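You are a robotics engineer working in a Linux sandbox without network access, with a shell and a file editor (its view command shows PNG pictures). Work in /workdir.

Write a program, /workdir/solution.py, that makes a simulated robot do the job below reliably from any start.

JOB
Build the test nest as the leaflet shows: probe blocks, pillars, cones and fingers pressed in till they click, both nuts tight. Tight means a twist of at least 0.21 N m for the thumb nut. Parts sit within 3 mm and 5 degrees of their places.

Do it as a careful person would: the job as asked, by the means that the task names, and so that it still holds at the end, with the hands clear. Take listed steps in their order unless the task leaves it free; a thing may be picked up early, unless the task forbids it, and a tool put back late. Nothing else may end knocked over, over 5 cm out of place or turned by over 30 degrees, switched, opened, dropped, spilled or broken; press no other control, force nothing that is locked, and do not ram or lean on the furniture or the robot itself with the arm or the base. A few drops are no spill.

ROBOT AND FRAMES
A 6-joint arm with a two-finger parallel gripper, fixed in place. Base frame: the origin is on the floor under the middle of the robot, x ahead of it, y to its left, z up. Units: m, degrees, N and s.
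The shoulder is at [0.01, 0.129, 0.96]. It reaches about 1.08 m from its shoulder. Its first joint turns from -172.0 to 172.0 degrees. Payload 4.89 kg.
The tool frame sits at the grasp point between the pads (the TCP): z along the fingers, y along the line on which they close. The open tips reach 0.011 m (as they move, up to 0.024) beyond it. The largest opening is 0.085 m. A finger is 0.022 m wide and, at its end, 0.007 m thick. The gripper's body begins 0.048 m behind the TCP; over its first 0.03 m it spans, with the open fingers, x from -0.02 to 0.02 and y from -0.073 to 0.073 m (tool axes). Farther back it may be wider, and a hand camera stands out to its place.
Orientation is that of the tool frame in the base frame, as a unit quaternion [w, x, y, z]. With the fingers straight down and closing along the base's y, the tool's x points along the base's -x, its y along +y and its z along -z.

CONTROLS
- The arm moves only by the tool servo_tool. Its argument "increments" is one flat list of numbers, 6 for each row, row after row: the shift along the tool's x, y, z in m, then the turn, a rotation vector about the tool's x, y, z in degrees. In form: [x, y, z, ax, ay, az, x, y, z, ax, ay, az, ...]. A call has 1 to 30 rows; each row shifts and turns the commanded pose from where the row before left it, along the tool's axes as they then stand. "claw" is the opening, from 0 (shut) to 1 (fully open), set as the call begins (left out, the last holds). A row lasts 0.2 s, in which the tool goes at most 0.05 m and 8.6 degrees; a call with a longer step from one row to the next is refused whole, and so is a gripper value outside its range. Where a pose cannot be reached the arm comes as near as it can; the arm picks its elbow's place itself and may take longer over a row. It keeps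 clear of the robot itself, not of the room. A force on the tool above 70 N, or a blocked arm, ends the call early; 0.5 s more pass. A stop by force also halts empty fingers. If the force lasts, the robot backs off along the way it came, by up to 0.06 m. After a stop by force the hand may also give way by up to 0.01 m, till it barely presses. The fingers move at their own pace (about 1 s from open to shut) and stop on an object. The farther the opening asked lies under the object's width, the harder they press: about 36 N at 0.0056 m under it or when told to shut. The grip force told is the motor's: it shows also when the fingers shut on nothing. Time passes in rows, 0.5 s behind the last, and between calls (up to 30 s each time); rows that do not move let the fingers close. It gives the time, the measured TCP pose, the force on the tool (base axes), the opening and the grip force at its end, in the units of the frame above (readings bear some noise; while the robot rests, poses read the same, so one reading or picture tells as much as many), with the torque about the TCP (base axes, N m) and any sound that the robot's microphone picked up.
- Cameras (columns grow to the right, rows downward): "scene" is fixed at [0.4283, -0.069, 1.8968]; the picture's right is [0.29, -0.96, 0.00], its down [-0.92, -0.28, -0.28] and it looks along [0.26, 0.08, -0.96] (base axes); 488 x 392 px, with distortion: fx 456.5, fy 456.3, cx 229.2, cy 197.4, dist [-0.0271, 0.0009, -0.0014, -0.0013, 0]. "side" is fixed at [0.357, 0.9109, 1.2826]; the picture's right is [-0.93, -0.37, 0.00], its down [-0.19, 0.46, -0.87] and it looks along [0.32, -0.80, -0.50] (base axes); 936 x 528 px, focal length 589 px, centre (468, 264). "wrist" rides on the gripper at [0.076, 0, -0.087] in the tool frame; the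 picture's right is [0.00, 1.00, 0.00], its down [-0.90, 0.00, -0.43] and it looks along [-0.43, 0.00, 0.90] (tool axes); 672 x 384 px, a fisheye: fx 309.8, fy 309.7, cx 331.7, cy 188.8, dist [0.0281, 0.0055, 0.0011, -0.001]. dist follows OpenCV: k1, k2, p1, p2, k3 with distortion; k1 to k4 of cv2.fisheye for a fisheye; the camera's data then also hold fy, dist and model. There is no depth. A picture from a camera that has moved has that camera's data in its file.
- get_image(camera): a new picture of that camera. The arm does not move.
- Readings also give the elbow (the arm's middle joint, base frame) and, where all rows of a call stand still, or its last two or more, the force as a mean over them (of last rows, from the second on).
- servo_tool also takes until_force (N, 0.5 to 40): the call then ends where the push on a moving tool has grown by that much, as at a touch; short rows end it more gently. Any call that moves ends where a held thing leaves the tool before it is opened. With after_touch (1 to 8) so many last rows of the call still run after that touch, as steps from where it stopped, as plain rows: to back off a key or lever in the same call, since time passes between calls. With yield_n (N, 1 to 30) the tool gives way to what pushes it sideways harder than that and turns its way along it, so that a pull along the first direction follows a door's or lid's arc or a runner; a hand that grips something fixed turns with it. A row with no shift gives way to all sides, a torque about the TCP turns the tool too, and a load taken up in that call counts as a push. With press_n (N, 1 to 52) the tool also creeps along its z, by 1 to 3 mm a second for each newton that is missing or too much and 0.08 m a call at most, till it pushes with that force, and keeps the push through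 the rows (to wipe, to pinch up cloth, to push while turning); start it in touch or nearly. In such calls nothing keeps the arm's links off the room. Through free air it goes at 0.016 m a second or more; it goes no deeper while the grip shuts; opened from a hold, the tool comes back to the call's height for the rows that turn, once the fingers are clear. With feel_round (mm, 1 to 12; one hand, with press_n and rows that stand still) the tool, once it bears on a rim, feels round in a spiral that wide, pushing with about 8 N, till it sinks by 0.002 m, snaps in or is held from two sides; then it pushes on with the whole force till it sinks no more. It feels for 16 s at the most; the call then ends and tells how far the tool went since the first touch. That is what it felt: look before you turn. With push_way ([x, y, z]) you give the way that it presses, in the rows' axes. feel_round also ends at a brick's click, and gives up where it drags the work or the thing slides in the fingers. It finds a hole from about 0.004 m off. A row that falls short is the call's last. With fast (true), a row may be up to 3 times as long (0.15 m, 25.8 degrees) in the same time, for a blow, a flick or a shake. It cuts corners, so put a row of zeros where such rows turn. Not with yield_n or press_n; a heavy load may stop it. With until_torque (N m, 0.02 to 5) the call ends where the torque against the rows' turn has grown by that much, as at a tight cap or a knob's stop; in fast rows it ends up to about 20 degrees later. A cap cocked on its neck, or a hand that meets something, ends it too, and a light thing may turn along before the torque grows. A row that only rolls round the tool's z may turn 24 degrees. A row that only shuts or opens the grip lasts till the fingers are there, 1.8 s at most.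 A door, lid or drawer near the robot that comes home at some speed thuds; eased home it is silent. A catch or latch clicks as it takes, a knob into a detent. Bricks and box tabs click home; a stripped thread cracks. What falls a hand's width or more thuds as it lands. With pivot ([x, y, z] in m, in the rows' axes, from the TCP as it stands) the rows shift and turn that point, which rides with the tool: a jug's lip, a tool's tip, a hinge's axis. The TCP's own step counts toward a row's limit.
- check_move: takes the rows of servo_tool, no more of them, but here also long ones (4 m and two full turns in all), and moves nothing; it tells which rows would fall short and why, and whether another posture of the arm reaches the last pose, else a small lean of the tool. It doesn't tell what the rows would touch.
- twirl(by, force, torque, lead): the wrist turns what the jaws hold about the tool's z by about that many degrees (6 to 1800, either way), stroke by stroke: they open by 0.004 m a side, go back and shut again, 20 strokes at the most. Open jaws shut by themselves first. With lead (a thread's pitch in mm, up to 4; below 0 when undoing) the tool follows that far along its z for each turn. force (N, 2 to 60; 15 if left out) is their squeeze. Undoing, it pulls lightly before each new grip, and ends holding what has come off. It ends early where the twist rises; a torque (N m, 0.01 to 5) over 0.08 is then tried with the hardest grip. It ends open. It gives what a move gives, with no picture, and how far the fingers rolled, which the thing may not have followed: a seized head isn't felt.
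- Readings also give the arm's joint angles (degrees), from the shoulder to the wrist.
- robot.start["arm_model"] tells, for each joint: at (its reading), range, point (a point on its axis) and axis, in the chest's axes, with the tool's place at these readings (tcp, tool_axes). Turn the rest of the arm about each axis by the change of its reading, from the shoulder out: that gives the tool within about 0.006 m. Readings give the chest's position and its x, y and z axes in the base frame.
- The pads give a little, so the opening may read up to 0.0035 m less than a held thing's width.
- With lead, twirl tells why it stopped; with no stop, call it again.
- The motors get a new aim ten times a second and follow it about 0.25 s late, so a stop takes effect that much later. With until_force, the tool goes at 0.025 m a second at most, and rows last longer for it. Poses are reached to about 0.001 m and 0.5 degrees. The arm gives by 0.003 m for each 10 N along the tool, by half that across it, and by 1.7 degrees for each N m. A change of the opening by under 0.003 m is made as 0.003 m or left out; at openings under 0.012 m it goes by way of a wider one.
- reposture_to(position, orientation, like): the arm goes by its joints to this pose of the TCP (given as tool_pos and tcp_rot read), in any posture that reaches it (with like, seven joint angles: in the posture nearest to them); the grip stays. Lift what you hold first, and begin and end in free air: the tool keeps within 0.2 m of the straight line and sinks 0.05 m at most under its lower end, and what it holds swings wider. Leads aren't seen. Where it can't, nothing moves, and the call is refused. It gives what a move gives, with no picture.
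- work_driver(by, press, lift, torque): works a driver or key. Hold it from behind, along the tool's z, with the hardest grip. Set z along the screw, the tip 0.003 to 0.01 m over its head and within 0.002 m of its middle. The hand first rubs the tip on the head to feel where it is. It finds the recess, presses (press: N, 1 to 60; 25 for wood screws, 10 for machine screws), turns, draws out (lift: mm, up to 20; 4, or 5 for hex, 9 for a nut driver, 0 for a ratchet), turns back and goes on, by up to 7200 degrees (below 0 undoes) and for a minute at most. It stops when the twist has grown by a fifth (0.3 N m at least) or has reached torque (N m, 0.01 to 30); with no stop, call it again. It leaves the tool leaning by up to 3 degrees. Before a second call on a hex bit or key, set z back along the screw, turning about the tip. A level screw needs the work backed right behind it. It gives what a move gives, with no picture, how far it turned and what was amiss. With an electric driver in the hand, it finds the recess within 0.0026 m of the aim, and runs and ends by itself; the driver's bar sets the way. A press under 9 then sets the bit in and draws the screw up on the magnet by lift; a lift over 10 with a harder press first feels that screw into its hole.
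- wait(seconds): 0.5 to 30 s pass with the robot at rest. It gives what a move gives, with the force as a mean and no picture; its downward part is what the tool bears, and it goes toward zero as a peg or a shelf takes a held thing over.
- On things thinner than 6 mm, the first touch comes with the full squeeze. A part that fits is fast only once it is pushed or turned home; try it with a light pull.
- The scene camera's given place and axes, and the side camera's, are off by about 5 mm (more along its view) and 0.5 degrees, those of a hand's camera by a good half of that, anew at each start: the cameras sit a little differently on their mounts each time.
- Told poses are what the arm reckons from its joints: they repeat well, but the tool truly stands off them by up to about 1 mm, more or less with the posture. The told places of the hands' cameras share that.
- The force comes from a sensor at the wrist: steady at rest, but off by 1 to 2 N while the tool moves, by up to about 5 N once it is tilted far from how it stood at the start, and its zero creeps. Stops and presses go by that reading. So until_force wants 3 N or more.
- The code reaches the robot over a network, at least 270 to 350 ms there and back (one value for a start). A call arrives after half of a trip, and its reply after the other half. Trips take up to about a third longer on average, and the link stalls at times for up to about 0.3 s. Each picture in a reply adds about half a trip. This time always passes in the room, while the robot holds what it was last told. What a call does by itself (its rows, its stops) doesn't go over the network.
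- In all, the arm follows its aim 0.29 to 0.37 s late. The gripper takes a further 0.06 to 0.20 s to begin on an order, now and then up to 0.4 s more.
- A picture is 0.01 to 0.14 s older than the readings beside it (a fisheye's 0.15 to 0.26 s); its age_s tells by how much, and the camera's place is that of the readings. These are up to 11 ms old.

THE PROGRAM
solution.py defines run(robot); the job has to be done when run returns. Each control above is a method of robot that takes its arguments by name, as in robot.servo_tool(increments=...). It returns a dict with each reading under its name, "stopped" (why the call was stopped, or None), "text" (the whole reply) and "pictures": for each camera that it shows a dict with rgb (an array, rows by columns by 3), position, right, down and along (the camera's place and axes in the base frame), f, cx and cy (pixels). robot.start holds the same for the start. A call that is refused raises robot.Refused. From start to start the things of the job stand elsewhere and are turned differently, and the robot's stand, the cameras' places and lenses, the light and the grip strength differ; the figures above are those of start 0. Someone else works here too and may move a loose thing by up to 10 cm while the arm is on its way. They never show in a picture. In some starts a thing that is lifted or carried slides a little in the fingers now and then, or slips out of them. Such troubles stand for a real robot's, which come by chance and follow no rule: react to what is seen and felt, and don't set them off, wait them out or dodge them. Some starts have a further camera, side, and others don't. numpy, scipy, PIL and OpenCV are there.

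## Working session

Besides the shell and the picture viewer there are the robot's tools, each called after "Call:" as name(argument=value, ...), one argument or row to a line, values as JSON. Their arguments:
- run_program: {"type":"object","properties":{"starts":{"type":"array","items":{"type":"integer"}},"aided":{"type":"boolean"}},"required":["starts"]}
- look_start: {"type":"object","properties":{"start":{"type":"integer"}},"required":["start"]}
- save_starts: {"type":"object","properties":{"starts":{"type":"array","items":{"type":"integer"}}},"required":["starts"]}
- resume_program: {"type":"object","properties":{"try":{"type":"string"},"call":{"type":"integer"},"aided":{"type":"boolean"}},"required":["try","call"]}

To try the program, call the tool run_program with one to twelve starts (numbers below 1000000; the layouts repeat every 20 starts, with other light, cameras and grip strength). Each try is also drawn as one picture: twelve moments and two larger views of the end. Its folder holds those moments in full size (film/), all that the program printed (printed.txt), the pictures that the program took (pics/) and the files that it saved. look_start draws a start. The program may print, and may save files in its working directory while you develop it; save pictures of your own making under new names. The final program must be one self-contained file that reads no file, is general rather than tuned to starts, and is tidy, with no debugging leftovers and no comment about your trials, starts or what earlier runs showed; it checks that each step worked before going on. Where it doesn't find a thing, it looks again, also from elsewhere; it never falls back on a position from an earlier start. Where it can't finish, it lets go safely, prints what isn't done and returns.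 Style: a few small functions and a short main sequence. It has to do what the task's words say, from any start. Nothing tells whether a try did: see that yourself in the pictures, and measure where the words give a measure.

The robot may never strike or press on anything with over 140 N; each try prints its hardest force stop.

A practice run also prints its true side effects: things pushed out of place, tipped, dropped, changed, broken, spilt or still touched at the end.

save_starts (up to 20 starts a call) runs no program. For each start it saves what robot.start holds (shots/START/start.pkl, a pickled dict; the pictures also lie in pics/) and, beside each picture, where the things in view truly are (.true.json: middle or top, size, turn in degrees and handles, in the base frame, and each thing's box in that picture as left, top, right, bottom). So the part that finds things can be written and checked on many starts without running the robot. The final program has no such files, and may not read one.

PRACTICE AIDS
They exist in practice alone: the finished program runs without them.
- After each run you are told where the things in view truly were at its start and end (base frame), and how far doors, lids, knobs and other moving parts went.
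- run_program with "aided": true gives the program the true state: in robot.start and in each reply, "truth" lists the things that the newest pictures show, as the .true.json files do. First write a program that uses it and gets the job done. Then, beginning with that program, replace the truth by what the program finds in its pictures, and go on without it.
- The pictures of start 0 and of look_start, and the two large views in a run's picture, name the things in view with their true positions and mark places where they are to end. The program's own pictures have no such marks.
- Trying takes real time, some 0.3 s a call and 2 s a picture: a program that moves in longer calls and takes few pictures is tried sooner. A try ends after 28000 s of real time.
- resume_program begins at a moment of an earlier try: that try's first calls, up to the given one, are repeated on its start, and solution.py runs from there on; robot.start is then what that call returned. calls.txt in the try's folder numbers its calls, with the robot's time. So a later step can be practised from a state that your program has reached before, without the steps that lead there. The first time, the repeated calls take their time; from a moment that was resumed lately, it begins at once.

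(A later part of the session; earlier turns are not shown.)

Call:
run_program(
  starts=[121,123,124,126,127,128,129,131,133,134,135,139],
)

```text
start 121: the program ran to its end; ended at 2314 s after 863 calls; force stops 0; side effects: none; picture: runs/023_start121/film.png
truly, at the start (base frame, m): nest base middle [0.645, 0.11, 0.8], turned 92.0 degrees; carrier plate middle [0.541, -0.202, 0.771], turned -73.0 degrees; reference board middle [0.715, -0.105, 0.764], turned -90.0 degrees; spacer sleeve middle [0.818, -0.232, 0.76], turned -13.0 degrees; spacer sleeve middle [0.769, 0.048, 0.76], turned -58.0 degrees; press bar middle [0.495, 0.125, 0.762], turned -94.0 degrees; red probe block middle [0.533, 0.602, 0.75], turned 168.0 degrees; blue probe block middle [0.447, 0.332, 0.749], turned 15.0 degrees; yellow probe block middle [0.728, 0.577, 0.752], turned -120.0 degrees; support pillar middle [0.81, 0.427, 0.747], turned 37.0 degrees; support pillar middle [0.53, 0.286, 0.747], turned -11.0 degrees; support pillar middle [0.455, 0.294, 0.747], turned 80.0 degrees; support pillar middle [0.459, 0.391, 0.747], turned 43.0 degrees; guide cone middle [0.454, 0.488, 0.746], turned -154.0 degrees; guide cone middle [0.474, 0.568, 0.746], turned -38.0 degrees; guide cone middle [0.792, 0.571, 0.746], turned -89.0 degrees
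truly, at the end (base frame, m): nest base middle [0.645, 0.11, 0.8], turned 92.0 degrees; carrier plate middle [0.644, 0.11, 0.801], turned 92.0 degrees; reference board middle [0.644, 0.11, 0.802], turned 93.0 degrees; spacer sleeve middle [0.641, 0.208, 0.814], turned 39.0 degrees; spacer sleeve middle [0.649, 0.012, 0.813], turned -41.0 degrees; press bar middle [0.645, 0.11, 0.839], turned -88.0 degrees; red probe block middle [0.628, 0.069, 0.773], turned 92.0 degrees; blue probe block middle [0.673, 0.111, 0.773], turned 92.0 degrees; yellow probe block middle [0.621, 0.143, 0.773], turned 92.0 degrees; support pillar middle [0.59, 0.03, 0.769], turned 23.0 degrees; support pillar middle [0.7, 0.19, 0.769], turned -36.0 degrees; support pillar middle [0.706, 0.034, 0.769], turned 142.0 degrees; support pillar middle [0.584, 0.186, 0.769], turned -35.0 degrees; guide cone middle [0.704, 0.153, 0.8], turned 68.0 degrees; guide cone middle [0.617, 0.04, 0.8], turned 42.0 degrees; guide cone middle [0.584, 0.068, 0.8], turned 67.0 degrees
step 19 end

start 123: the program ran to its end; ended at 2245 s after 838 calls; force stops 0; side effects: none; picture: runs/023_start123/film.png
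truly, at the start (base frame, m): nest base middle [0.745, 0.083, 0.8], turned -93.0 degrees; carrier plate middle [0.619, -0.174, 0.771], turned -85.0 degrees; reference board middle [0.819, -0.125, 0.764], turned -102.0 degrees; spacer sleeve middle [0.897, -0.318, 0.76], turned 63.0 degrees; spacer sleeve middle [0.899, -0.269, 0.76], turned -70.0 degrees; press bar middle [0.614, 0.103, 0.762], turned -95.0 degrees; red probe block middle [0.849, 0.251, 0.753], turned -18.0 degrees; blue probe block middle [0.526, 0.314, 0.749], turned 84.0 degrees; yellow probe block middle [0.958, 0.401, 0.752], turned 96.0 degrees; support pillar middle [0.544, 0.256, 0.747], turned -171.0 degrees; support pillar middle [0.865, 0.381, 0.747], turned 42.0 degrees; support pillar middle [0.689, 0.235, 0.747], turned -1.0 degrees; support pillar middle [0.881, 0.268, 0.747], turned 142.0 degrees; guide cone middle [0.783, 0.515, 0.746], turned 95.0 degrees; guide cone middle [0.55, 0.384, 0.746], turned -53.0 degrees; guide cone middle [0.544, 0.084, 0.746], turned -114.0 degrees
truly, at the end (base frame, m): nest base middle [0.745, 0.083, 0.8], turned -94.0 degrees; carrier plate middle [0.745, 0.083, 0.801], turned -94.0 degrees; reference board middle [0.745, 0.083, 0.802], turned -93.0 degrees; spacer sleeve middle [0.751, 0.181, 0.814], turned 154.0 degrees; spacer sleeve middle [0.739, -0.015, 0.814], turned -12.0 degrees; press bar middle [0.745, 0.083, 0.839], turned -94.0 degrees; red probe block middle [0.765, 0.122, 0.773], turned 86.0 degrees; blue probe block middle [0.717, 0.085, 0.773], turned 86.0 degrees; yellow probe block middle [0.764, 0.048, 0.773], turned 86.0 degrees; support pillar middle [0.798, 0.002, 0.769], turned -97.0 degrees; support pillar middle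 [0.682, 0.009, 0.769], turned 131.0 degrees; support pillar middle [0.692, 0.165, 0.769], turned 4.0 degrees; support pillar middle [0.807, 0.158, 0.769], turned 124.0 degrees; guide cone middle [0.711, 0.016, 0.8], turned 119.0 degrees; guide cone middle [0.681, 0.047, 0.8], turned 117.0 degrees; guide cone middle [0.779, 0.15, 0.8], turned 64.0 degrees
step 19 end

start 124: the program ran to its end; ended at 2844 s after 1131 calls; force stops 0; side effects: none; picture: runs/023_start124/film.png
truly, at the start (base frame, m): nest base middle [0.621, -0.077, 0.8], turned -88.0 degrees; carrier plate middle [0.56, -0.334, 0.771], turned -93.0 degrees; reference board middle [0.715, -0.32, 0.764], turned -91.0 degrees; spacer sleeve middle [0.537, -0.511, 0.76], turned 139.0 degrees; spacer sleeve middle [0.637, -0.545, 0.76], turned 143.0 degrees; press bar middle [0.5, -0.07, 0.762], turned -90.0 degrees; red probe block middle [0.591, 0.085, 0.753], turned -92.0 degrees; blue probe block middle [0.831, 0.286, 0.749], turned -47.0 degrees; yellow probe block middle [0.764, -0.04, 0.752], turned 115.0 degrees; support pillar middle [0.441, 0.347, 0.747], turned 55.0 degrees; support pillar middle [0.463, 0.107, 0.747], turned 88.0 degrees; support pillar middle [0.785, 0.194, 0.747], turned 38.0 degrees; support pillar middle [0.546, 0.091, 0.747], turned -84.0 degrees; guide cone middle [0.765, 0.273, 0.746], turned -118.0 degrees; guide cone middle [0.423, 0.203, 0.746], turned -127.0 degrees; guide cone middle [0.456, -0.091, 0.746], turned -28.0 degrees
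truly, at the end (base frame, m): nest base middle [0.621, -0.08, 0.8], turned -88.0 degrees; carrier plate middle [0.621, -0.08, 0.801], turned -88.0 degrees; reference board middle [0.621, -0.08, 0.802], turned -88.0 degrees; spacer sleeve middle [0.617, 0.018, 0.814], turned -160.0 degrees; spacer sleeve middle [0.625, -0.178, 0.814], turned 175.0 degrees; press bar middle [0.621, -0.08, 0.84], turned -88.0 degrees; red probe block middle [0.638, -0.039, 0.773], turned 92.0 degrees; blue probe block middle [0.593, -0.081, 0.773], turned 92.0 degrees; yellow probe block middle [0.644, -0.113, 0.773], turned 92.0 degrees; support pillar middle [0.682, -0.156, 0.769], turned -52.0 degrees; support pillar middle [0.56, -0.004, 0.769], turned -58.0 degrees; support pillar middle [0.676, 0.0, 0.769], turned 4.0 degrees; support pillar middle [0.566, -0.16, 0.769], turned -71.0 degrees; guide cone middle [0.649, -0.01, 0.8], turned 69.0 degrees; guide cone middle [0.681, -0.038, 0.8], turned 119.0 degrees; guide cone middle [0.593, -0.15, 0.8], turned 106.0 degrees
step 19 end

start 126: the program ran to its end; ended at 2424 s after 931 calls; force stops 0; side effects: none; picture: runs/023_start126/film.png
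truly, at the start (base frame, m): nest base middle [0.681, 0.105, 0.8], turned -86.0 degrees; carrier plate middle [0.537, -0.222, 0.771], turned -94.0 degrees; reference board middle [0.709, -0.184, 0.766], turned 95.0 degrees; spacer sleeve middle [0.607, -0.047, 0.76], turned -130.0 degrees; spacer sleeve middle [0.732, -0.071, 0.76], turned 151.0 degrees; press bar middle [0.484, 0.088, 0.762], turned -85.0 degrees; red probe block middle [0.82, 0.305, 0.75], turned -39.0 degrees; blue probe block middle [0.542, 0.518, 0.749], turned 78.0 degrees; yellow probe block middle [0.676, 0.553, 0.752], turned -55.0 degrees; support pillar middle [0.45, 0.446, 0.747], turned -138.0 degrees; support pillar middle [0.766, 0.34, 0.747], turned -99.0 degrees; support pillar middle [0.486, 0.51, 0.747], turned 143.0 degrees; support pillar middle [0.544, 0.048, 0.747], turned 19.0 degrees; guide cone middle [0.82, 0.403, 0.746], turned 131.0 degrees; guide cone middle [0.609, 0.518, 0.746], turned 113.0 degrees; guide cone middle [0.45, 0.405, 0.746], turned 167.0 degrees
truly, at the end (base frame, m): nest base middle [0.68, 0.105, 0.8], turned -86.0 degrees; carrier plate middle [0.68, 0.105, 0.801], turned -86.0 degrees; reference board middle [0.68, 0.106, 0.802], turned -86.0 degrees; spacer sleeve middle [0.686, 0.007, 0.814], turned -93.0 degrees; spacer sleeve middle [0.674, 0.203, 0.813], turned -156.0 degrees; press bar middle [0.68, 0.105, 0.84], turned -86.0 degrees; red probe block middle [0.696, 0.146, 0.773], turned 94.0 degrees; blue probe block middle [0.652, 0.103, 0.773], turned 94.0 degrees; yellow probe block middle [0.704, 0.073, 0.773], turned -86.0 degrees; support pillar middle [0.618, 0.18, 0.769], turned 114.0 degrees; support pillar middle [0.743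, 0.031, 0.769], turned 136.0 degrees; support pillar middle [0.627, 0.024, 0.769], turned 35.0 degrees; support pillar middle [0.733, 0.187, 0.769], turned 140.0 degrees; guide cone middle [0.655, 0.034, 0.8], turned 112.0 degrees; guide cone middle [0.739, 0.149, 0.8], turned 99.0 degrees; guide cone middle [0.706, 0.176, 0.8], turned 137.0 degrees
step 19 end

start 127: the program ran to its end; ended at 2236 s after 869 calls; force stops 0; side effects: none; picture: runs/023_start127/film.png
truly, at the start (base frame, m): nest base middle [0.655, -0.02, 0.8], turned -90.0 degrees; carrier plate middle [0.544, -0.299, 0.771], turned 88.0 degrees; reference board middle [0.734, -0.285, 0.764], turned -91.0 degrees; spacer sleeve middle [0.837, -0.512, 0.76], turned 8.0 degrees; spacer sleeve middle [0.778, -0.372, 0.749], turned -93.0 degrees; press bar middle [0.5, -0.02, 0.762], turned -90.0 degrees; red probe block middle [0.716, 0.387, 0.753], turned 75.0 degrees; blue probe block middle [0.495, 0.12, 0.749], turned -11.0 degrees; yellow probe block middle [0.665, 0.133, 0.754], turned -6.0 degrees; support pillar middle [0.79, 0.26, 0.747], turned -36.0 degrees; support pillar middle [0.544, 0.037, 0.747], turned -162.0 degrees; support pillar middle [0.447, -0.077, 0.747], turned 100.0 degrees; support pillar middle [0.453, 0.011, 0.747], turned 136.0 degrees; guide cone middle [0.543, 0.45, 0.746], turned -79.0 degrees; guide cone middle [0.59, 0.119, 0.746], turned 148.0 degrees; guide cone middle [0.775, 0.1, 0.746], turned -133.0 degrees
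truly, at the end (base frame, m): nest base middle [0.654, -0.02, 0.8], turned -90.0 degrees; carrier plate middle [0.655, -0.021, 0.801], turned -90.0 degrees; reference board middle [0.655, -0.02, 0.802], turned -90.0 degrees; spacer sleeve middle [0.654, 0.077, 0.814], turned 54.0 degrees; spacer sleeve middle [0.655, -0.118, 0.814], turned 133.0 degrees; press bar middle [0.654, -0.02, 0.84], turned -90.0 degrees; red probe block middle [0.673, 0.02, 0.773], turned 90.0 degrees; blue probe block middle [0.626, -0.02, 0.773], turned 90.0 degrees; yellow probe block middle [0.676, -0.055, 0.773], turned 90.0 degrees; support pillar middle [0.596, -0.098, 0.769], turned 23.0 degrees; support pillar middle [0.712, 0.058, 0.769], turned -76.0 degrees; support pillar middle [0.712, -0.098, 0.769], turned 33.0 degrees; support pillar middle [0.596, 0.058, 0.769], turned 47.0 degrees; guide cone middle [0.685, 0.048, 0.8], turned -13.0 degrees; guide cone middle [0.593, -0.06, 0.8], turned 73.0 degrees; guide cone middle [0.716, 0.019, 0.8], turned 103.0 degrees
step 19 end

start 128: the program ran to its end; ended at 2284 s after 858 calls; force stops 0; side effects: none; picture: runs/023_start128/film.png
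truly, at the start (base frame, m): nest base middle [0.589, 0.123, 0.8], turned -93.0 degrees; carrier plate middle [0.5, -0.131, 0.771], turned -90.0 degrees; reference board middle [0.661, -0.122, 0.764], turned -84.0 degrees; spacer sleeve middle [0.542, -0.353, 0.76], turned 3.0 degrees; spacer sleeve middle [0.65, -0.239, 0.76], turned -71.0 degrees; press bar middle [0.443, 0.17, 0.762], turned -75.0 degrees; red probe block middle [0.4, 0.455, 0.75], turned -48.0 degrees; blue probe block middle [0.584, 0.574, 0.749], turned -142.0 degrees; yellow probe block middle [0.788, 0.369, 0.752], turned 47.0 degrees; support pillar middle [0.397, 0.346, 0.747], turned -121.0 degrees; support pillar middle [0.439, 0.581, 0.747], turned 166.0 degrees; support pillar middle [0.762, 0.398, 0.747], turned -38.0 degrees; support pillar middle [0.703, 0.279, 0.747], turned -63.0 degrees; guide cone middle [0.508, 0.555, 0.746], turned 6.0 degrees; guide cone middle [0.448, 0.537, 0.746], turned 19.0 degrees; guide cone middle [0.732, 0.121, 0.746], turned 41.0 degrees
truly, at the end (base frame, m): nest base middle [0.589, 0.123, 0.8], turned -93.0 degrees; carrier plate middle [0.589, 0.122, 0.801], turned -93.0 degrees; reference board middle [0.589, 0.121, 0.802], turned -94.0 degrees; spacer sleeve middle [0.594, 0.221, 0.814], turned 75.0 degrees; spacer sleeve middle [0.584, 0.025, 0.814], turned -40.0 degrees; press bar middle [0.589, 0.122, 0.84], turned -93.0 degrees; red probe block middle [0.609, 0.162, 0.773], turned 87.0 degrees; blue probe block middle [0.561, 0.124, 0.773], turned 87.0 degrees; yellow probe block middle [0.609, 0.088, 0.773], turned 87.0 degrees; support pillar middle [0.527, 0.048, 0.769], turned 153.0 degrees; support pillar middle [0.535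, 0.204, 0.769], turned 120.0 degrees; support pillar middle [0.642, 0.042, 0.769], turned -134.0 degrees; support pillar middle [0.65, 0.198, 0.769], turned 19.0 degrees; guide cone middle [0.526, 0.085, 0.8], turned 104.0 degrees; guide cone middle [0.652, 0.159, 0.8], turned 29.0 degrees; guide cone middle [0.556, 0.055, 0.8], turned 112.0 degrees
step 19 end

start 129: the program ran to its end; ended at 2329 s after 876 calls; force stops 0; side effects: none; picture: runs/023_start129/film.png
truly, at the start (base frame, m): nest base middle [0.781, -0.052, 0.8], turned -88.0 degrees; carrier plate middle [0.627, -0.34, 0.771], turned -92.0 degrees; reference board middle [0.785, -0.27, 0.764], turned -90.0 degrees; spacer sleeve middle [0.691, -0.483, 0.76], turned 151.0 degrees; spacer sleeve middle [0.93, -0.444, 0.76], turned -176.0 degrees; press bar middle [0.546, 0.008, 0.758], turned -94.0 degrees; red probe block middle [0.765, 0.441, 0.75], turned -147.0 degrees; blue probe block middle [0.619, 0.111, 0.749], turned 6.0 degrees; yellow probe block middle [0.657, -0.009, 0.752], turned -124.0 degrees; support pillar middle [0.531, 0.219, 0.747], turned 74.0 degrees; support pillar middle [0.619, 0.391, 0.747], turned 107.0 degrees; support pillar middle [0.837, 0.381, 0.747], turned -60.0 degrees; support pillar middle [0.61, -0.14, 0.747], turned -124.0 degrees; guide cone middle [0.86, 0.241, 0.746], turned -50.0 degrees; guide cone middle [0.69, 0.416, 0.746], turned 133.0 degrees; guide cone middle [0.7, 0.096, 0.746], turned -167.0 degrees
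truly, at the end (base frame, m): nest base middle [0.781, -0.052, 0.8], turned -88.0 degrees; carrier plate middle [0.781, -0.052, 0.801], turned -88.0 degrees; reference board middle [0.782, -0.052, 0.802], turned -87.0 degrees; spacer sleeve middle [0.778, 0.047, 0.814], turned -127.0 degrees; spacer sleeve middle [0.784, -0.15, 0.814], turned 170.0 degrees; press bar middle [0.781, -0.052, 0.84], turned -88.0 degrees; red probe block middle [0.798, -0.011, 0.773], turned 92.0 degrees; blue probe block middle [0.753, -0.053, 0.773], turned 92.0 degrees; yellow probe block middle [0.804, -0.085, 0.773], turned 92.0 degrees; support pillar middle [0.721, 0.025, 0.769], turned -132.0 degrees; support pillar middle [0.837, 0.028, 0.769], turned 142.0 degrees; support pillar middle [0.725, -0.131, 0.769], turned 141.0 degrees; support pillar middle [0.841, -0.128, 0.769], turned 28.0 degrees; guide cone middle [0.841, -0.01, 0.8], turned 84.0 degrees; guide cone middle [0.753, -0.122, 0.8], turned 10.0 degrees; guide cone middle [0.721, -0.094, 0.8], turned 147.0 degrees
step 19 end

start 131: the program ran to its end; ended at 2615 s after 1005 calls; force stops 0; side effects: none; picture: runs/023_start131/film.png
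truly, at the start (base frame, m): nest base middle [0.805, -0.07, 0.8], turned -90.0 degrees; carrier plate middle [0.638, -0.332, 0.771], turned -71.0 degrees; reference board middle [0.829, -0.286, 0.764], turned -73.0 degrees; spacer sleeve middle [0.895, -0.598, 0.76], turned 129.0 degrees; spacer sleeve middle [0.793, -0.525, 0.76], turned 53.0 degrees; press bar middle [0.674, -0.076, 0.762], turned 92.0 degrees; red probe block middle [0.741, 0.343, 0.75], turned 31.0 degrees; blue probe block middle [0.811, 0.372, 0.749], turned 171.0 degrees; yellow probe block middle [0.596, 0.036, 0.752], turned -148.0 degrees; support pillar middle [0.607, 0.138, 0.747], turned 126.0 degrees; support pillar middle [0.581, 0.078, 0.747], turned 57.0 degrees; support pillar middle [0.92, 0.145, 0.747], turned 175.0 degrees; support pillar middle [0.907, -0.111, 0.747], turned 82.0 degrees; guide cone middle [0.588, 0.253, 0.746], turned -172.0 degrees; guide cone middle [0.604, 0.167, 0.746], turned -98.0 degrees; guide cone middle [0.95, 0.221, 0.746], turned 67.0 degrees
truly, at the end (base frame, m): nest base middle [0.805, -0.07, 0.8], turned -90.0 degrees; carrier plate middle [0.805, -0.07, 0.801], turned -90.0 degrees; reference board middle [0.805, -0.07, 0.802], turned -90.0 degrees; spacer sleeve middle [0.805, -0.168, 0.814], turned 172.0 degrees; spacer sleeve middle [0.805, 0.028, 0.813], turned 132.0 degrees; press bar middle [0.805, -0.071, 0.839], turned 90.0 degrees; red probe block middle [0.823, -0.03, 0.773], turned 90.0 degrees; blue probe block middle [0.777, -0.07, 0.773], turned 90.0 degrees; yellow probe block middle [0.827, -0.104, 0.773], turned 90.0 degrees; support pillar middle [0.747, -0.148, 0.769], turned 125.0 degrees; support pillar middle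 [0.747, 0.008, 0.769], turned 0.0 degrees; support pillar middle [0.863, -0.148, 0.769], turned -34.0 degrees; support pillar middle [0.863, 0.008, 0.769], turned -133.0 degrees; guide cone middle [0.835, -0.001, 0.8], turned 106.0 degrees; guide cone middle [0.867, -0.03, 0.8], turned 64.0 degrees; guide cone middle [0.775, -0.139, 0.8], turned 62.0 degrees
step 19 end

start 133: the program ran to its end; ended at 2358 s after 897 calls; force stops 0; side effects: none; picture: runs/023_start133/film.png
truly, at the start (base frame, m): nest base middle [0.698, -0.086, 0.8], turned -93.0 degrees; carrier plate middle [0.595, -0.355, 0.771], turned -90.0 degrees; reference board middle [0.766, -0.311, 0.764], turned -72.0 degrees; spacer sleeve middle [0.792, -0.421, 0.768], turned 155.0 degrees; spacer sleeve middle [0.496, -0.271, 0.76], turned 106.0 degrees; press bar middle [0.535, -0.099, 0.761], turned -99.0 degrees; red probe block middle [0.822, 0.084, 0.75], turned 113.0 degrees; blue probe block middle [0.884, 0.237, 0.749], turned 172.0 degrees; yellow probe block middle [0.685, 0.14, 0.767], turned -90.0 degrees; support pillar middle [0.729, 0.086, 0.747], turned -15.0 degrees; support pillar middle [0.599, 0.06, 0.747], turned -132.0 degrees; support pillar middle [0.852, 0.165, 0.747], turned -1.0 degrees; support pillar middle [0.645, 0.332, 0.747], turned 163.0 degrees; guide cone middle [0.9, 0.297, 0.746], turned -41.0 degrees; guide cone middle [0.486, 0.267, 0.746], turned 108.0 degrees; guide cone middle [0.497, 0.184, 0.746], turned 113.0 degrees
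truly, at the end (base frame, m): nest base middle [0.697, -0.086, 0.8], turned -93.0 degrees; carrier plate middle [0.698, -0.086, 0.801], turned -93.0 degrees; reference board middle [0.698, -0.086, 0.802], turned -93.0 degrees; spacer sleeve middle [0.693, -0.184, 0.814], turned -160.0 degrees; spacer sleeve middle [0.703, 0.012, 0.814], turned 168.0 degrees; press bar middle [0.698, -0.086, 0.84], turned -93.0 degrees; red probe block middle [0.718, -0.047, 0.773], turned 87.0 degrees; blue probe block middle [0.669, -0.085, 0.773], turned 87.0 degrees; yellow probe block middle [0.718, -0.121, 0.773], turned -93.0 degrees; support pillar middle [0.635, -0.161, 0.769], turned -50.0 degrees; support pillar middle [0.76, -0.011, 0.769], turned 102.0 degrees; support pillar middle [0.751, -0.167, 0.769], turned 82.0 degrees; guide cone middle [0.762, -0.049, 0.8], turned 89.0 degrees; guide cone middle [0.634, -0.123, 0.8], turned 106.0 degrees; guide cone middle [0.732, -0.019, 0.8], turned 8.0 degrees; guide cone middle [0.664, -0.153, 0.8], turned 157.0 degrees
step 19 end

start 134: the program ran to its end; ended at 2100 s after 784 calls; force stops 0; side effects: none; picture: runs/023_start134/film.png
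truly, at the start (base frame, m): nest base middle [0.778, 0.047, 0.8], turned 89.0 degrees; carrier plate middle [0.629, -0.224, 0.771], turned -86.0 degrees; reference board middle [0.792, -0.2, 0.763], turned 178.0 degrees; spacer sleeve middle [0.66, -0.37, 0.76], turned 31.0 degrees; spacer sleeve middle [0.923, -0.274, 0.76], turned 93.0 degrees; press bar middle [0.636, 0.053, 0.762], turned -99.0 degrees; red probe block middle [0.55, 0.217, 0.75], turned 60.0 degrees; blue probe block middle [0.541, 0.134, 0.749], turned -36.0 degrees; yellow probe block middle [0.735, 0.29, 0.767], turned -90.0 degrees; support pillar middle [0.564, 0.47, 0.747], turned 27.0 degrees; support pillar middle [0.649, 0.534, 0.747], turned 135.0 degrees; support pillar middle [0.762, 0.225, 0.747], turned -79.0 degrees; support pillar middle [0.891, 0.179, 0.747], turned -63.0 degrees; guide cone middle [0.548, 0.37, 0.746], turned -64.0 degrees; guide cone middle [0.622, 0.189, 0.746], turned 179.0 degrees; guide cone middle [0.68, 0.201, 0.746], turned 70.0 degrees
truly, at the end (base frame, m): nest base middle [0.778, 0.047, 0.8], turned 89.0 degrees; carrier plate middle [0.778, 0.047, 0.801], turned 89.0 degrees; reference board middle [0.778, 0.047, 0.802], turned 88.0 degrees; spacer sleeve middle [0.78, 0.145, 0.814], turned 111.0 degrees; spacer sleeve middle [0.776, -0.051, 0.814], turned 169.0 degrees; press bar middle [0.778, 0.046, 0.84], turned -91.0 degrees; red probe block middle [0.759, 0.007, 0.773], turned 89.0 degrees; blue probe block middle [0.806, 0.046, 0.773], turned 89.0 degrees; yellow probe block middle [0.757, 0.081, 0.773], turned -91.0 degrees; support pillar middle [0.722, 0.126, 0.769], turned -126.0 degrees; support pillar middle [0.834, -0.033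, 0.769], turned 142.0 degrees; support pillar middle [0.718, -0.03, 0.769], turned 167.0 degrees; support pillar middle [0.838, 0.123, 0.769], turned 128.0 degrees; guide cone middle [0.81, 0.115, 0.8], turned 17.0 degrees; guide cone middle [0.747, -0.022, 0.8], turned 80.0 degrees; guide cone middle [0.716, 0.008, 0.8], turned 97.0 degrees
step 19 end

start 135: the program ran to its end; ended at 2592 s after 1027 calls; force stops 0; side effects: none; picture: runs/023_start135/film.png
truly, at the start (base frame, m): nest base middle [0.655, 0.08, 0.8], turned -90.0 degrees; carrier plate middle [0.509, -0.332, 0.769], turned 101.0 degrees; reference board middle [0.693, -0.138, 0.764], turned -37.0 degrees; spacer sleeve middle [0.869, -0.16, 0.76], turned 0.0 degrees; spacer sleeve middle [0.819, -0.37, 0.76], turned -42.0 degrees; press bar middle [0.443, 0.113, 0.746], turned -93.0 degrees; red probe block middle [0.429, 0.35, 0.75], turned 162.0 degrees; blue probe block middle [0.787, 0.248, 0.749], turned 13.0 degrees; yellow probe block middle [0.773, 0.417, 0.752], turned -112.0 degrees; support pillar middle [0.504, 0.227, 0.747], turned 49.0 degrees; support pillar middle [0.581, 0.222, 0.747], turned 101.0 degrees; support pillar middle [0.787, 0.38, 0.747], turned 141.0 degrees; support pillar middle [0.552, 0.488, 0.747], turned 23.0 degrees; guide cone middle [0.468, 0.5, 0.746], turned 77.0 degrees; guide cone middle [0.786, 0.19, 0.746], turned 134.0 degrees; guide cone middle [0.442, 0.402, 0.746], turned -167.0 degrees
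truly, at the end (base frame, m): nest base middle [0.655, 0.08, 0.8], turned -90.0 degrees; carrier plate middle [0.655, 0.08, 0.801], turned -90.0 degrees; reference board middle [0.654, 0.08, 0.802], turned -90.0 degrees; spacer sleeve middle [0.656, 0.178, 0.814], turned 37.0 degrees; spacer sleeve middle [0.654, -0.018, 0.814], turned 1.0 degrees; press bar middle [0.655, 0.08, 0.84], turned -91.0 degrees; red probe block middle [0.674, 0.12, 0.773], turned 90.0 degrees; blue probe block middle [0.627, 0.081, 0.773], turned 90.0 degrees; yellow probe block middle [0.677, 0.046, 0.773], turned -90.0 degrees; support pillar middle [0.713, 0.002, 0.769], turned -106.0 degrees; support pillar middle [0.714, 0.158, 0.769], turned -42.0 degrees; support pillar middle [0.597, 0.003, 0.769], turned -66.0 degrees; support pillar middle [0.598, 0.159, 0.769], turned -54.0 degrees; guide cone middle [0.593, 0.041, 0.8], turned 37.0 degrees; guide cone middle [0.685, 0.149, 0.8], turned 103.0 degrees; guide cone middle [0.624, 0.011, 0.8], turned 108.0 degrees
step 19 end

start 139: the program ran to its end; ended at 2185 s after 808 calls; force stops 0; side effects: none; picture: runs/023_start139/film.png
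truly, at the start (base frame, m): nest base middle [0.639, -0.091, 0.8], turned -87.0 degrees; carrier plate middle [0.439, -0.362, 0.771], turned -110.0 degrees; reference board middle [0.654, -0.296, 0.764], turned -83.0 degrees; spacer sleeve middle [0.794, -0.396, 0.76], turned -67.0 degrees; spacer sleeve middle [0.579, -0.459, 0.76], turned -157.0 degrees; press bar middle [0.407, -0.105, 0.746], turned -90.0 degrees; red probe block middle [0.407, 0.261, 0.753], turned 163.0 degrees; blue probe block middle [0.503, 0.061, 0.749], turned 131.0 degrees; yellow probe block middle [0.583, 0.07, 0.752], turned -21.0 degrees; support pillar middle [0.702, 0.323, 0.747], turned -64.0 degrees; support pillar middle [0.385, 0.212, 0.747], turned -42.0 degrees; support pillar middle [0.402, 0.342, 0.747], turned -89.0 degrees; support pillar middle [0.745, 0.224, 0.747], turned 57.0 degrees; guide cone middle [0.412, 0.391, 0.746], turned -56.0 degrees; guide cone middle [0.664, 0.378, 0.746], turned -141.0 degrees; guide cone middle [0.436, 0.062, 0.746], turned -105.0 degrees
truly, at the end (base frame, m): nest base middle [0.639, -0.091, 0.8], turned -87.0 degrees; carrier plate middle [0.639, -0.092, 0.801], turned -87.0 degrees; reference board middle [0.639, -0.093, 0.802], turned -87.0 degrees; spacer sleeve middle [0.645, -0.189, 0.814], turned -124.0 degrees; spacer sleeve middle [0.632, 0.006, 0.814], turned -109.0 degrees; press bar middle [0.638, -0.092, 0.84], turned -87.0 degrees; red probe block middle [0.654, -0.05, 0.773], turned 93.0 degrees; blue probe block middle [0.611, -0.093, 0.773], turned 93.0 degrees; yellow probe block middle [0.663, -0.124, 0.773], turned 93.0 degrees; support pillar middle [0.701, -0.166, 0.769], turned 8.0 degrees; support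 pillar middle [0.576, -0.017, 0.769], turned -47.0 degrees; support pillar middle [0.692, -0.01, 0.769], turned -50.0 degrees; support pillar middle [0.585, -0.172, 0.769], turned -71.0 degrees; guide cone middle [0.665, -0.021, 0.8], turned 70.0 degrees; guide cone middle [0.698, -0.048, 0.8], turned 38.0 degrees; guide cone middle [0.613, -0.163, 0.8], turned 42.0 degrees
step 19 end
```

```bash
cd /workdir; for r in runs/023*; do echo "== $r: $(grep -c '^  move' $r/out.txt) moves, $(grep -c '^  survey' $r/out.txt) surveys; $(tail -2 $r/out.txt | grep -v '^   ' | tr '\n' ' ') $(grep -c 'The test nest is built' $r/out.txt)"; grep -h '^Trying again\|^Looking again' $r/out.txt | cut -c1-110; done; ls runs/023_start121/film | head -20
```

```text
== runs/023_start121: 39 moves, 1 surveys; END step 19 t2314 real4355 cpu130 end  1
== runs/023_start123: 40 moves, 1 surveys; END step 19 t2245 real3897 cpu147 end  1
== runs/023_start124: 42 moves, 3 surveys; END step 19 t2844 real4825 cpu263 end  1
Looking again: the base was not found.
Trying again: the press bar does not sit right.
Trying again: the thumb nut did not go onto its rod.
== runs/023_start126: 41 moves, 1 surveys; END step 19 t2424 real4219 cpu142 end  1
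Trying again: the yellow block has slipped out.
Trying again: the arm was stopped on its way: stopped in row 8: the held thing left the tool; the commanded po
Trying again: the arm was stopped on its way: stopped in row 21: the held thing left the tool; the commanded p
== runs/023_start127: 41 moves, 1 surveys; END step 19 t2236 real4061 cpu136 end  1
== runs/023_start128: 40 moves, 1 surveys; END step 19 t2284 real4084 cpu136 end  1
== runs/023_start129: 38 moves, 1 surveys; END step 19 t2329 real4029 cpu149 end  1
Trying again: the arm was stopped on its way: stopped in row 5: the held thing left the tool; the commanded po
Trying again: the arm was stopped on its way: stopped in row 10: the held thing left the tool; the commanded p
== runs/023_start131: 46 moves, 1 surveys; END step 19 t2615 real4490 cpu165 end  1
Trying again: the arm was stopped on its way: stopped in row 23: the held thing left the tool; the commanded p
Trying again: the arm was stopped on its way: stopped in row 9: the held thing left the tool; the commanded po
Trying again: the fingers stopped 7 mm short of the thumb nut.
== runs/023_start133: 40 moves, 1 surveys; END step 19 t2358 real4021 cpu153 end  1
Trying again: the arm was stopped on its way: stopped in row 17: the held thing left the tool; the commanded p
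Trying again: the arm was stopped on its way: stopped in row 1: the held thing left the tool; the commanded po
== runs/023_start134: 34 moves, 1 surveys; END step 19 t2100 real3695 cpu121 end  1
Trying again: the board does not sit right.
== runs/023_start135: 43 moves, 2 surveys; END step 19 t2592 real4364 cpu184 end  1
Trying again: the arm was stopped on its way: stopped in row 28: the held thing left the tool; the commanded p
Trying again: the fingers shut to 0.0 mm on the pillar.
Trying again: the arm was stopped on its way: stopped in row 13: the held thing left the tool; the commanded p
Trying again: the thumb nut did not go onto its rod.
== runs/023_start139: 38 moves, 1 surveys; END step 19 t2185 real4010 cpu156 end  1
00_0s.png
01_48s.png
02_123s.png
03_198s.png
04_326s.png
05_513s.png
06_787s.png
07_969s.png
08_1194s.png
09_1475s.png
10_1885s.png
11_2314s.png
```

```bash
cd /workdir; python lo.py 023 thumb | cut -c1-200; cat t61.py | head -30
```

```text
21 g[ 0.7 -0.2 0.6] [ 0.9 0.3 1.6 -0.1 0.3 -0. ] sc0.11>0.57 : f(-0,0,14) P(-0,-2,7) f(-0,-2,3) f(-0,-2,4) f(-0,-2,3) f(0,-2,0) f(-0,-1,-1) OPEN
21 g[-0.5 -0.1 0.3] [ 1. 0. 2.4 -0. 0.1 -0. ] sc0.05>0.54 : f(0,0,13) P(-1,-1,7) f(1,-0,4) f(1,-0,3) f(0,0,1) f(1,-0,0) f(0,-0,-0) f(0,-0,-0) f(0,-0,-0) OPEN
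23 g[-0.9 0.3 0.1] [ 1.7 0.2 -0.2 -0. 0.4 0. ] sc0.29>0.78 : f(-0,-0,8) f(0,-1,5) f(0,-1,4) f(1,-0,0) f(1,0,1) f(1,-0,-1) OPEN
23 g[-0.1 -0.2 0.7] [ 1.4 -0.2 -0.1 0.1 0.4 0. ] sc0.34>0.75 : f(0,-1,8) f(0,-1,5) f(0,-1,5) f(0,-1,2) f(0,-1,1) f(1,-1,0) OPEN
24 g[-0.2 -0.1 -0.9] [-0. -1.3 0.3 0.5 -0. 0. ] sc0.26>0.73 : f(-0,0,8) f(-1,2,4) f(-1,2,4) f(-1,1,2) f(-1,1,2) f(-1,1,1) OPEN
24 g[-0.1 -0.4 -0.9] [ 0.5 0.7 1.1 -0.2 0.1 -0. ] sc0.21>0.52 : f(-1,0,12) P(-6,-1,6) f(248,-239,-106) OPEN
24 g[ 0.4 -0.3 0. ] [ 1.1 0.6 1.6 -0.1 0.2 0. ] sc0.17>0.52 : f(0,-0,13) P(-1,1,7) f(-1,1,4) f(-1,1,3) f(-1,1,2) f(-1,1,-0) f(-1,1,-0) f(-1,1,-0) f(-0,1,-1) OPEN
26 g[-0.1 0.2 1. ] [ 0.6 -1.2 3. 0. 0. -0. ] sc0.02>0.46 : f(-0,0,13) P(-3,-1,8) f(-0,-1,4) f(-0,-1,4) f(-1,-1,1) f(-1,-1,1) f(-1,-1,-0) f(-1,-1,-0) f(-1,-1,-0) OPEN
26 g[0.3 0.1 0.5] [ 0.6 0.7 1.1 -0.1 0.1 0. ] sc0.29>0.55 : f(-0,0,13) P(-0,-1,7) f(-1,-2,4) f(-1,-2,3) f(-1,-2,-0) f(-1,-2,-0) f(-1,-2,-1) OPEN
27 g[ 0.1 -0.2 0.2] [ 0.5 -0.4 2.7 -0. -0. -0. ] sc0.15>0.36 : f(0,-0,14) P(-2,-1,7) f(-2,-1,4) f(-2,-1,3) f(-1,-1,0) f(-1,-1,0) f(-1,-1,-1) OPEN
27 g[ 0.2 0.3 -0.4] [ 0.5 -0.3 1.8 -0. -0. 0. ] sc0.21>0.43 : f(-0,0,13) P(-1,-2,7) f(-2,-2,4) f(-2,-2,3) f(-1,-2,2) f(-1,-2,-0) f(-1,-2,-1) OPEN
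28 g[ 0.1 -0.2 0.9] [ 0.6 0.1 0.8 -0. 0.1 -0. ] sc0.33>0.51 : f(-1,-0,14) P(-1,1,8) f(-1,2,5) f(-1,2,4) f(-1,2,2) f(-1,2,0) f(-1,2,-0) OPEN
28 g[ 0.1 0. -1.1] [ 1.5 -1.2 1.4 0.2 0.4 0. ] sc0.05>0.72 : f(0,0,7) f(-1,1,3) f(-1,1,3) f(-0,1,1) f(0,1,0) f(-0,1,-0) f(-0,1,-1) f(-0,1,-1) OPEN
29 g[ 0. -0.4 0.4] [ 0.7 0.3 -2.6 -0.1 0.3 -0. ] sc0.60>0.81 : f(0,-0,12) P(2,-0,6) f(-1,0,3) f(-1,0,2) f(-1,0,0) f(-1,0,-1) f(-0,0,-1) OPEN
29 g[-0.3 -0.3 -0.5] [ 0.9 0.5 -0.9 -0.2 0.4 -0. ] sc0.62>0.73 : f(-0,-0,9) P(-1,-0,9) f(-1,-0,7) f(-1,-0,6) f(-1,-0,3) f(-1,-0,3) f(-1,-0,3) f(-1,-0,2) f(-1,-0,1) OPEN
31 g[ 0.2 0.3 -0.1] [ 1. -0.1 -1.5 0.1 0.4 -0. ] sc0.60>0.71 : f(0,-0,10) P(0,-0,10) f(1,-0,6) f(1,-0,6) f(1,-0,4) f(1,-0,3) f(1,-0,3) OPEN
31 g[ 0.7 -0.2 0.7] [ 2. -0.3 -0.8 0.1 0.5 -0. ] sc0.34>0.79 : f(0,-1,7) f(0,-1,4) f(0,-1,4) f(0,-1,0) f(0,-1,0) f(0,-1,0) OPEN
33 g[-0.5 -0.6 1. ] [ 0.3 1.9 0.1 -0.3 0.1 0. ] sc0.23>0.76 : f(0,0,8) f(0,-0,5) f(-0,-0,4) f(0,0,2) f(-0,-0,1) f(-1,0,0) OPEN
33 g[-0.1 0. 0.3] [ 0.6 -0.1 1.5 0. 0.1 -0. ] sc0.27>0.50 : f(0,-0,13) P(-1,-2,7) f(-1,-2,5) f(-1,-2,3) f(-1,-2,1) f(-1,-2,1) f(-1,-2,-2) OPEN
34 g[-0.5 0.2 0. ] [ 1.8 -0. -0.5 0. 0.5 -0. ] sc0.34>0.79 : f(0,-0,8) f(-0,-1,5) f(-1,1,4) f(0,-0,3) f(0,-0,1) f(-0,-1,-0) OPEN
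34 g[ 0.2 -0.1 0. ] [ 1.3 0.1 -0.7 -0.1 0.4 0. ] sc0.49>0.77 : f(-1,1,7) f(-2,0,5) f(-2,-0,4) f(-2,1,0) f(-2,1,0) f(-2,0,-1) OPEN
35 g[-0.2 -0.2 0.3] [-0.1 0.3 -0.9 -0. -0. -0. ] sc0.02>0.05 : f(-0,-0,13) P(-5,2,7) f(93,-493,-98) OPEN
35 g[-0.1 0.5 -0.1] [ 0.8 -0. 2. 0. 0.2 -0. ] sc0.09>0.48 : f(0,-0,8) f(3,0,5) f(3,0,4) f(3,0,1) f(3,0,2) f(3,1,1) f(3,0,-0) f(3,0,0) OPEN
35 g[-0.1 -0.6 0. ] [ 0.7 0. 1.7 -0. 0.1 0. ] sc0.24>0.43 : f(0,-1,8) f(1,-0,4) f(1,0,3) f(1,0,1) f(1,-0,1) f(1,-0,0) OPEN
39 g[-0.2 -0.3 0.5] [ 0.6 -0.9 0.2 0.2 0.2 0. ] sc0.34>0.65 : f(0,1,7) f(-1,3,4) f(-1,2,4) f(-1,2,2) f(-1,2,0) f(-1,2,-0) OPEN
39 g[ 0.5 -0.3 0.5] [ 0.6 -0.4 0.5 0.1 0.2 0. ] sc0.36>0.54 : f(0,0,8) f(-1,1,5) f(-1,1,4) f(-2,1,2) f(-2,1,1) f(-1,1,0) OPEN
import glob,re,collections
S=collections.defaultdict(list)
for f in sorted(glob.glob('runs/01[5-9]*/out.txt')+glob.glob('runs/02*/out.txt')):
    L=open(f).read().split('\n'); idx=[i for i,l in enumerate(L) if l.startswith('  move')]
    for a,b in zip(idx,idx[1:]+[len(L)]):
        m=re.match(r'  move (.*?) (press_in|set_down) .*up(\S+) .*worth(\S+) .*slant(\d+)',L[a])
        if not m: continue
        body='\n'.join(L[a:b]); kind=m.group(1).split()[-1]; sl=int(m.group(5))
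        if m.group(2)=='press_in':
            if 'press_n' not in body: continue
            n=body.count("'press_n': 25"); res='first' if n==1 and 'did not click' not in body and 'snap' in body else 'second' if 'snap' in body else 'fail'
            S[kind,'press','slant' if sl>30 else 'straight'].append(res)
        elif float(m.group(3))>.9:
            if '  aim' not in body: res='pickfail'
            else:
                nxt=re.search(r'inspect p\d+ .*? -> .*?tilt(\d+)',body); res='ok' if nxt and int(nxt.group(1))<10 else 'tilt'+(nxt.group(1) if nxt else '?')
            S[kind,'stand','low' if float(m.group(4))<.25 else 'firm'].append(res)
for k in sorted(S): print(k,dict(collections.Counter(S[k])))
```

```bash
cd /workdir; python lg.py 023_start124 15 17 | cut -c1-210 | grep -v '^ \(red\|blue\|yellow\|pillar\|sleeve\|cone\|finger\|holder\|base\|leaflet\|carrier\|board\|thumb\)' | head -64; python lg.py 023_start134 12 12 | cut -c1-210; python lg.py 023_start131 16 16 | cut -c1-210
```

```text
== 023_start124
STEP 15 press bar c879 t1954 real2847 cpu234
 nest p242 [-0.3 -0.7 -0.2] sc0.26
 inspect p244 press bar [500.9 -71.5 761.8] tilt11 yaw-90 sc0.84 -> press bar [500.2 -71.3 761.7] tilt0 yaw-90 sc0.90
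 move press bar lower_on goal [ 0. -0. 73.] up1.0 w30 worth1.00 short0.0 spread5 pick tilt0 cam0.0 slant0 at [500.2 -70.8 781.3]
 - c905 t2006 n3 {claw: 0.0} p[499.9 -70.5 781.2] F[0.2, -1.4, 0.5] o30.0 
 aim p245 held [ 0. -0. -0. -0.1 -0. -0. ] sc0.74>0.74 T [620.1 -77.3 859.7]
 - c910 t2016 n11 {until_force: 4} p[620.2 -77.5 859.1] F[0.1, -1.5, -0.2] o30.0 r 11: TOUCH 
 inspect p247 press bar [621. -78.3 840. ] tilt0 yaw-88 sc1.00 -> press bar [621.3 -78. 839.9] tilt5 yaw-88 sc0.49
Trying again: the press bar does not sit right.
 nest p255 [-0.3 -0.5 -0.2] sc0.27
 inspect p257 press bar [621.3 -78. 839.9] tilt5 yaw-88 sc0.49 -> press bar [620.8 -78. 839.1] tilt3 yaw-88 sc0.57
STEP 16 thumb nut c940 t2072 real3004 cpu244
 nest p265 [ 0.8 -0.3 -0.1] sc0.27
 inspect p267 thumb nut [ 755.3 -185.7 748.5] tilt6 yaw1 sc0.88 -> thumb nut [ 755.1 -185.7 746.4] tilt0 yaw2 sc0.90
 move thumb nut screw_on goal [-97.6 -0. 85. ] up1.0 w30 worth0.71 short0.0 spread5 pick tilt0 cam0.0 slant0 at [ 755.1 -185.7 766. ]
 - c967 t2128 n3 {claw: 0.0} p[ 754.9 -185.8 765.1] F[-0.2, -1.2, 0.2] o28.0 
 aim p268 held [-0. -1.3 0.3 0.5 -0. 0. ] sc0.26>0.73 T [617.9 19.1 870.7]
 - c972 t2138 n5 {until_force: 4} p[617.8 19.6 878.7] F[-0.2, -1.0, 1.2] o27.6 r 5: TOUCH 
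 - c973 t2202 n0 {by: 1800, force: 20, torque: 0.3, lead: (1.25)} p[617.2 20.7 874.9] F[0.3, -1.1, 0.1] o41.6 | fingers rolled: 1000.0 | strokes: 7
 - c974 t2204 n1 {until_force: 5} p[617.3 20.7 874.9] F[0.2, -1.2, -0.2] o41.6
 - c975 t2268 n0 {by: 1800, force: 20, torque: 0.3, lead: (1.25)} p[617.1 20.4 873.2] F[0.3, -1.5, 0.3] o42.0 | fingers rolled: 900.0 | strokes: 6
 - c976 t2269 n1 {until_force: 5} p[617. 20.2 872.3] F[0.5, -1.5, 0.5] o42.0
 - c977 t2309 n0 {by: 1800, force: 20, torque: 0.3, lead: (1.25)} p[617.3 20.3 871.9] F[0.4, -1.1, -0.2] o41.6 the twist at the wrist rose to the torque asked for | fingers rolled: 344.0 | strokes: 4 | stopped:
STEP 17 thumb nut c979 t2312 real3616 cpu248
 nest p276 [ 0.3 -0.6 -0.2] sc0.27
 inspect p278 thumb nut [ 872.3 -414.5 746. ] tilt9 yaw-0 sc0.81 -> thumb nut [ 871.8 -414.7 746.1] tilt0 yaw-0 sc0.91
 move thumb nut screw_on goal [97.6 0. 85. ] up1.0 w30 worth0.71 short0.0 spread5 pick tilt0 cam0.0 slant0 at [ 871.8 -414.7 765.7]
 - c1007 t2374 n3 {claw: 0.0} p[ 871.7 -415.1 764.8] F[0.6, -1.1, 0.6] o27.6 
 aim p279 held [ 0.5 0.7 1.1 -0.2 0.1 -0. ] sc0.21>0.52 T [ 623.8 -176. 870.7]
 - c1012 t2384 n5 {until_force: 4} p[ 623.1 -175.7 883.2] F[-0.6, -0.7, -0.1] o27.6 r 4: TOUCH 
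 - c1013 t2402 n2 {press_n: 8, feel_round: 4} p[ 617.4 -176.9 877.2] F[-3.3, 3.1, 9.9] o27.6 | went: [-0.0054, -0.0016, -0.0009]
 aim p280 held [ 0.5 0.5 0.7 -0.2 0.1 -0. ] sc0.34>0.64 T [ 871.6 -415. 764.8]
 - c1019 t2414 n2 {until_force: 4} p[ 871.3 -415. 764.4] F[0.7, -0.7, 1.3] o27.6
Trying again: the thumb nut did not go onto its rod.
 track base [ 2.9 -0. -0. 0. 0. 0. ]
 nest p288 [ 0. 0. -0.] sc0.27
 inspect p290 thumb nut [ 871.8 -414.7 746.1] tilt0 yaw-0 sc1.00 -> thumb nut [ 872.1 -415.6 746.1] tilt0 yaw1 sc0.91
 move thumb nut screw_on goal [97.6 0. 85. ] up1.0 w30 worth0.71 short0.0 spread5 pick tilt0 cam0.0 slant0 at [ 872.1 -415.6 765.7]
 - c1047 t2472 n3 {claw: 0.0} p[ 872.5 -415.9 765.7] F[0.2, -1.0, 0.6] o29.6 
 aim p291 held [ 1.1 0.6 1.6 -0.1 0.2 0. ] sc0.17>0.52 T [ 624.5 -178.8 871.6]
 - c1052 t2482 n5 {until_force: 4} p[ 624.5 -179.2 884.5] F[0.0, -0.6, 0.7] o29.6 r 4: TOUCH 
 - c1053 t2485 n2 {press_n: 8, feel_round: 4} p[ 623.8 -178.1 878.7] F[0.2, -1.1, 0.5] o29.6 r 2: SANK | went: [-0.0005, 0.0007, -0.0051] | r 2: SANK
 - c1055 t2551 n0 {by: 1800, force: 20, torque: 0.3, lead: (1.25)} p[ 623.6 -178.2 875.9] F[0.4, -1.2, 0.5] o44.4 | fingers rolled: 1080.0 | strokes: 7
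 - c1056 t2552 n1 {until_force: 5} p[ 623.9 -178.1 875. ] F[0.4, -0.9, 0.1] o44.4
 - c1057 t2615 n0 {by: 1800, force: 20, torque: 0.3, lead: (1.25)} p[ 623.5 -177.9 873.2] F[0.1, -1.1, 0.4] o44.4 | fingers rolled: 900.0 | strokes: 6
 - c1058 t2616 n1 {until_force: 5} p[ 623.6 -178. 871.4] F[0.3, -1.5, 0.5] o44.4
 - c1059 t2653 n0 {by: 1800, force: 20, torque: 0.3, lead: (1.25)} p[ 623.7 -177.9 871.4] F[0.2, -1.5, 0.3] o43.2 it turns too hard, or the strokes slip, at about 0.20 N m | fingers rolled: 208.0 | strokes: 4 |
 - c1060 t2654 n1 {until_force: 5} p[ 623.9 -177.9 871.3] F[0.4, -1.2, 0.3] o43.2
 - c1061 t2681 n0 {by: 1800, force: 20, torque: 0.3, lead: (1.25)} p[ 624.1 -177.7 870.6] F[0.2, -1.6, 0.4] o44.4 the twist at the wrist rose to the torque asked for | fingers rolled: 74.0 | strokes: 4 | stoppe
END step 19 t2844 real4825 cpu263 end
== 023_start134
STEP 12 board c517 t1196 real1811 cpu93
 inspect p116 board [ 793.2 -199.4 754.1] tilt6 yaw179 sc0.82 -> board [ 792.5 -199. 754.4] tilt4 yaw179 sc0.78
 move board lower_on goal [0. 0. 8.] up1.0 w26 worth1.00 short0.0 spread5 pick tilt4 cam-0.1 slant0 at [ 795.5 -209. 780.8]
 - c525 t1216 n11 {until_force: 5} p[ 795.5 -209.3 784.6] F[-0.5, 0.4, 1.3] o33.9 r 11: TOUCH 
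 - c527 t1220 n3 {claw: 0.0} p[ 795.5 -209.1 786. ] F[-0.5, 0.0, 0.4] o26.4 
 aim p117 held [-0.2 -0.7 -1.7 -0.7 0. 0. ] sc0.39>0.41 T [771.4 44.2 827.1]
 - c532 t1233 n9 {until_force: 4} p[770.9 43.7 828.1] F[-1.0, 0.4, 1.2] o26.4 r 9: TOUCH 
 inspect p119 board [779.2 46.4 794.8] tilt0 yaw89 sc1.00 -> board [779.4 46.3 794.1] tilt5 yaw89 sc0.60
Trying again: the board does not sit right.
 nest p127 [ 0.3 -0. -0.2] sc0.30
 inspect p129 board [779.4 46.3 794.1] tilt5 yaw89 sc0.60 -> board [779.6 46.7 794.6] tilt0 yaw90 sc0.60
END step 19 t2100 real3695 cpu121 end
== 023_start131
STEP 16 thumb nut c756 t1723 real2609 cpu135
 nest p183 [-0.4 -0.4 -0.2] sc0.27
 inspect p185 thumb nut [ 972.6 -413.3 746.9] tilt14 yaw-1 sc0.82 -> thumb nut [ 971.1 -413.4 745.7] tilt0 yaw-0 sc0.90
 move thumb nut set_down goal [-50. -5. 0.] up1.0 w30 worth0.69 short0.0 spread5 pick tilt30 cam-0.5 slant30 at [ 969.8 -411.2 766.2]
 - c783 t1783 n3 {claw: 0.0} p[ 969.2 -410.8 766.5] F[-0.4, 0.6, 0.3] o29.6 
 aim p186 held [-0.2 0.4 3.2 0.3 0.2 -0. ] sc0.00>0.59 T [745.7 261. 778.5]
 - c789 t1799 n2 {until_force: 4} p[745.2 261.4 782.6] F[-1.1, -0.8, 1.2] o29.6 r 2: TOUCH 
 inspect p188 thumb nut [748.6 261.1 761. ] tilt0 yaw60 sc1.00 -> thumb nut [749. 262.7 764.1] tilt0 yaw1 sc0.95
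 move thumb nut screw_on goal [-97.6 0. 85. ] up1.0 w30 worth0.71 short0.0 spread5 pick tilt0 cam0.0 slant0 at [749. 262.7 783.6]
 - c800 t1822 n3 {claw: 0.0} p[749.2 263. 783.5] F[-0.9, 0.8, 1.8] o27.8 
 aim p189 held [ 1. -0.1 -1.5 0.1 0.4 -0. ] sc0.60>0.71 T [803.9 28.5 871.4]
 - c805 t1831 n5 {until_force: 4} p[804.3 28. 881.1] F[-0.7, 0.5, 0.9] o27.8 r 5: TOUCH 
 - c806 t1837 n2 {press_n: 8, feel_round: 4} p[804.3 28. 881.1] F[-1.8, 0.2, 1.1] o27.8 r 2: SANK | went: [0.0, 0.0, 0.0] | r 2: SANK
 - c808 t1906 n0 {by: 1800, force: 20, torque: 0.3, lead: (1.25)} p[805.1 28.2 877.2] F[-1.0, 0.5, 0.9] o41.4 | fingers rolled: 1040.0 | strokes: 7
 - c809 t1907 n1 {until_force: 5} p[804.9 28.2 877.3] F[-0.9, 0.7, 0.8] o41.4
 - c810 t1971 n0 {by: 1800, force: 20, torque: 0.3, lead: (1.25)} p[804.8 28.1 875.9] F[-0.8, 0.6, 1.1] o42.2 | fingers rolled: 900.0 | strokes: 6
 - c811 t1973 n1 {until_force: 5} p[805.2 28.3 874. ] F[-0.8, 0.6, 1.0] o41.4
 - c812 t2032 n0 {by: 1800, force: 20, torque: 0.3, lead: (1.25)} p[805.1 28. 874. ] F[-0.4, 1.2, 1.5] o42.2 the twist at the wrist rose to the torque asked for | fingers rolled: 361.0 | strokes: 6 | stopped: t
END step 19 t2615 real4490 cpu165 end
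```

```bash
cd /workdir; python - <<'EOF'
import cv2,glob,numpy as np
ims=[]
for r in sorted(glob.glob('runs/023*')):
    f=sorted(glob.glob(r+'/film/*'))[-1]; im=cv2.imread(f); print(f,im.shape,end='; ')
print(cv2.imread('runs/023_start121/film.png').shape)
EOF
```

```text
runs/023_start121/film/11_2314s.png (400, 640, 3); runs/023_start123/film/11_2245s.png (400, 640, 3); runs/023_start124/film/11_2844s.png (400, 640, 3); runs/023_start126/film/11_2424s.png (400, 640, 3); runs/023_start127/film/11_2236s.png (400, 640, 3); runs/023_start128/film/11_2284s.png (400, 640, 3); runs/023_start129/film/11_2329s.png (400, 640, 3); runs/023_start131/film/11_2615s.png (400, 640, 3); runs/023_start133/film/11_2358s.png (400, 640, 3); runs/023_start134/film/11_2100s.png (400, 640, 3); runs/023_start135/film/11_2592s.png (400, 640, 3); runs/023_start139/film/11_2185s.png (400, 640, 3); (1000, 1280, 3)
```

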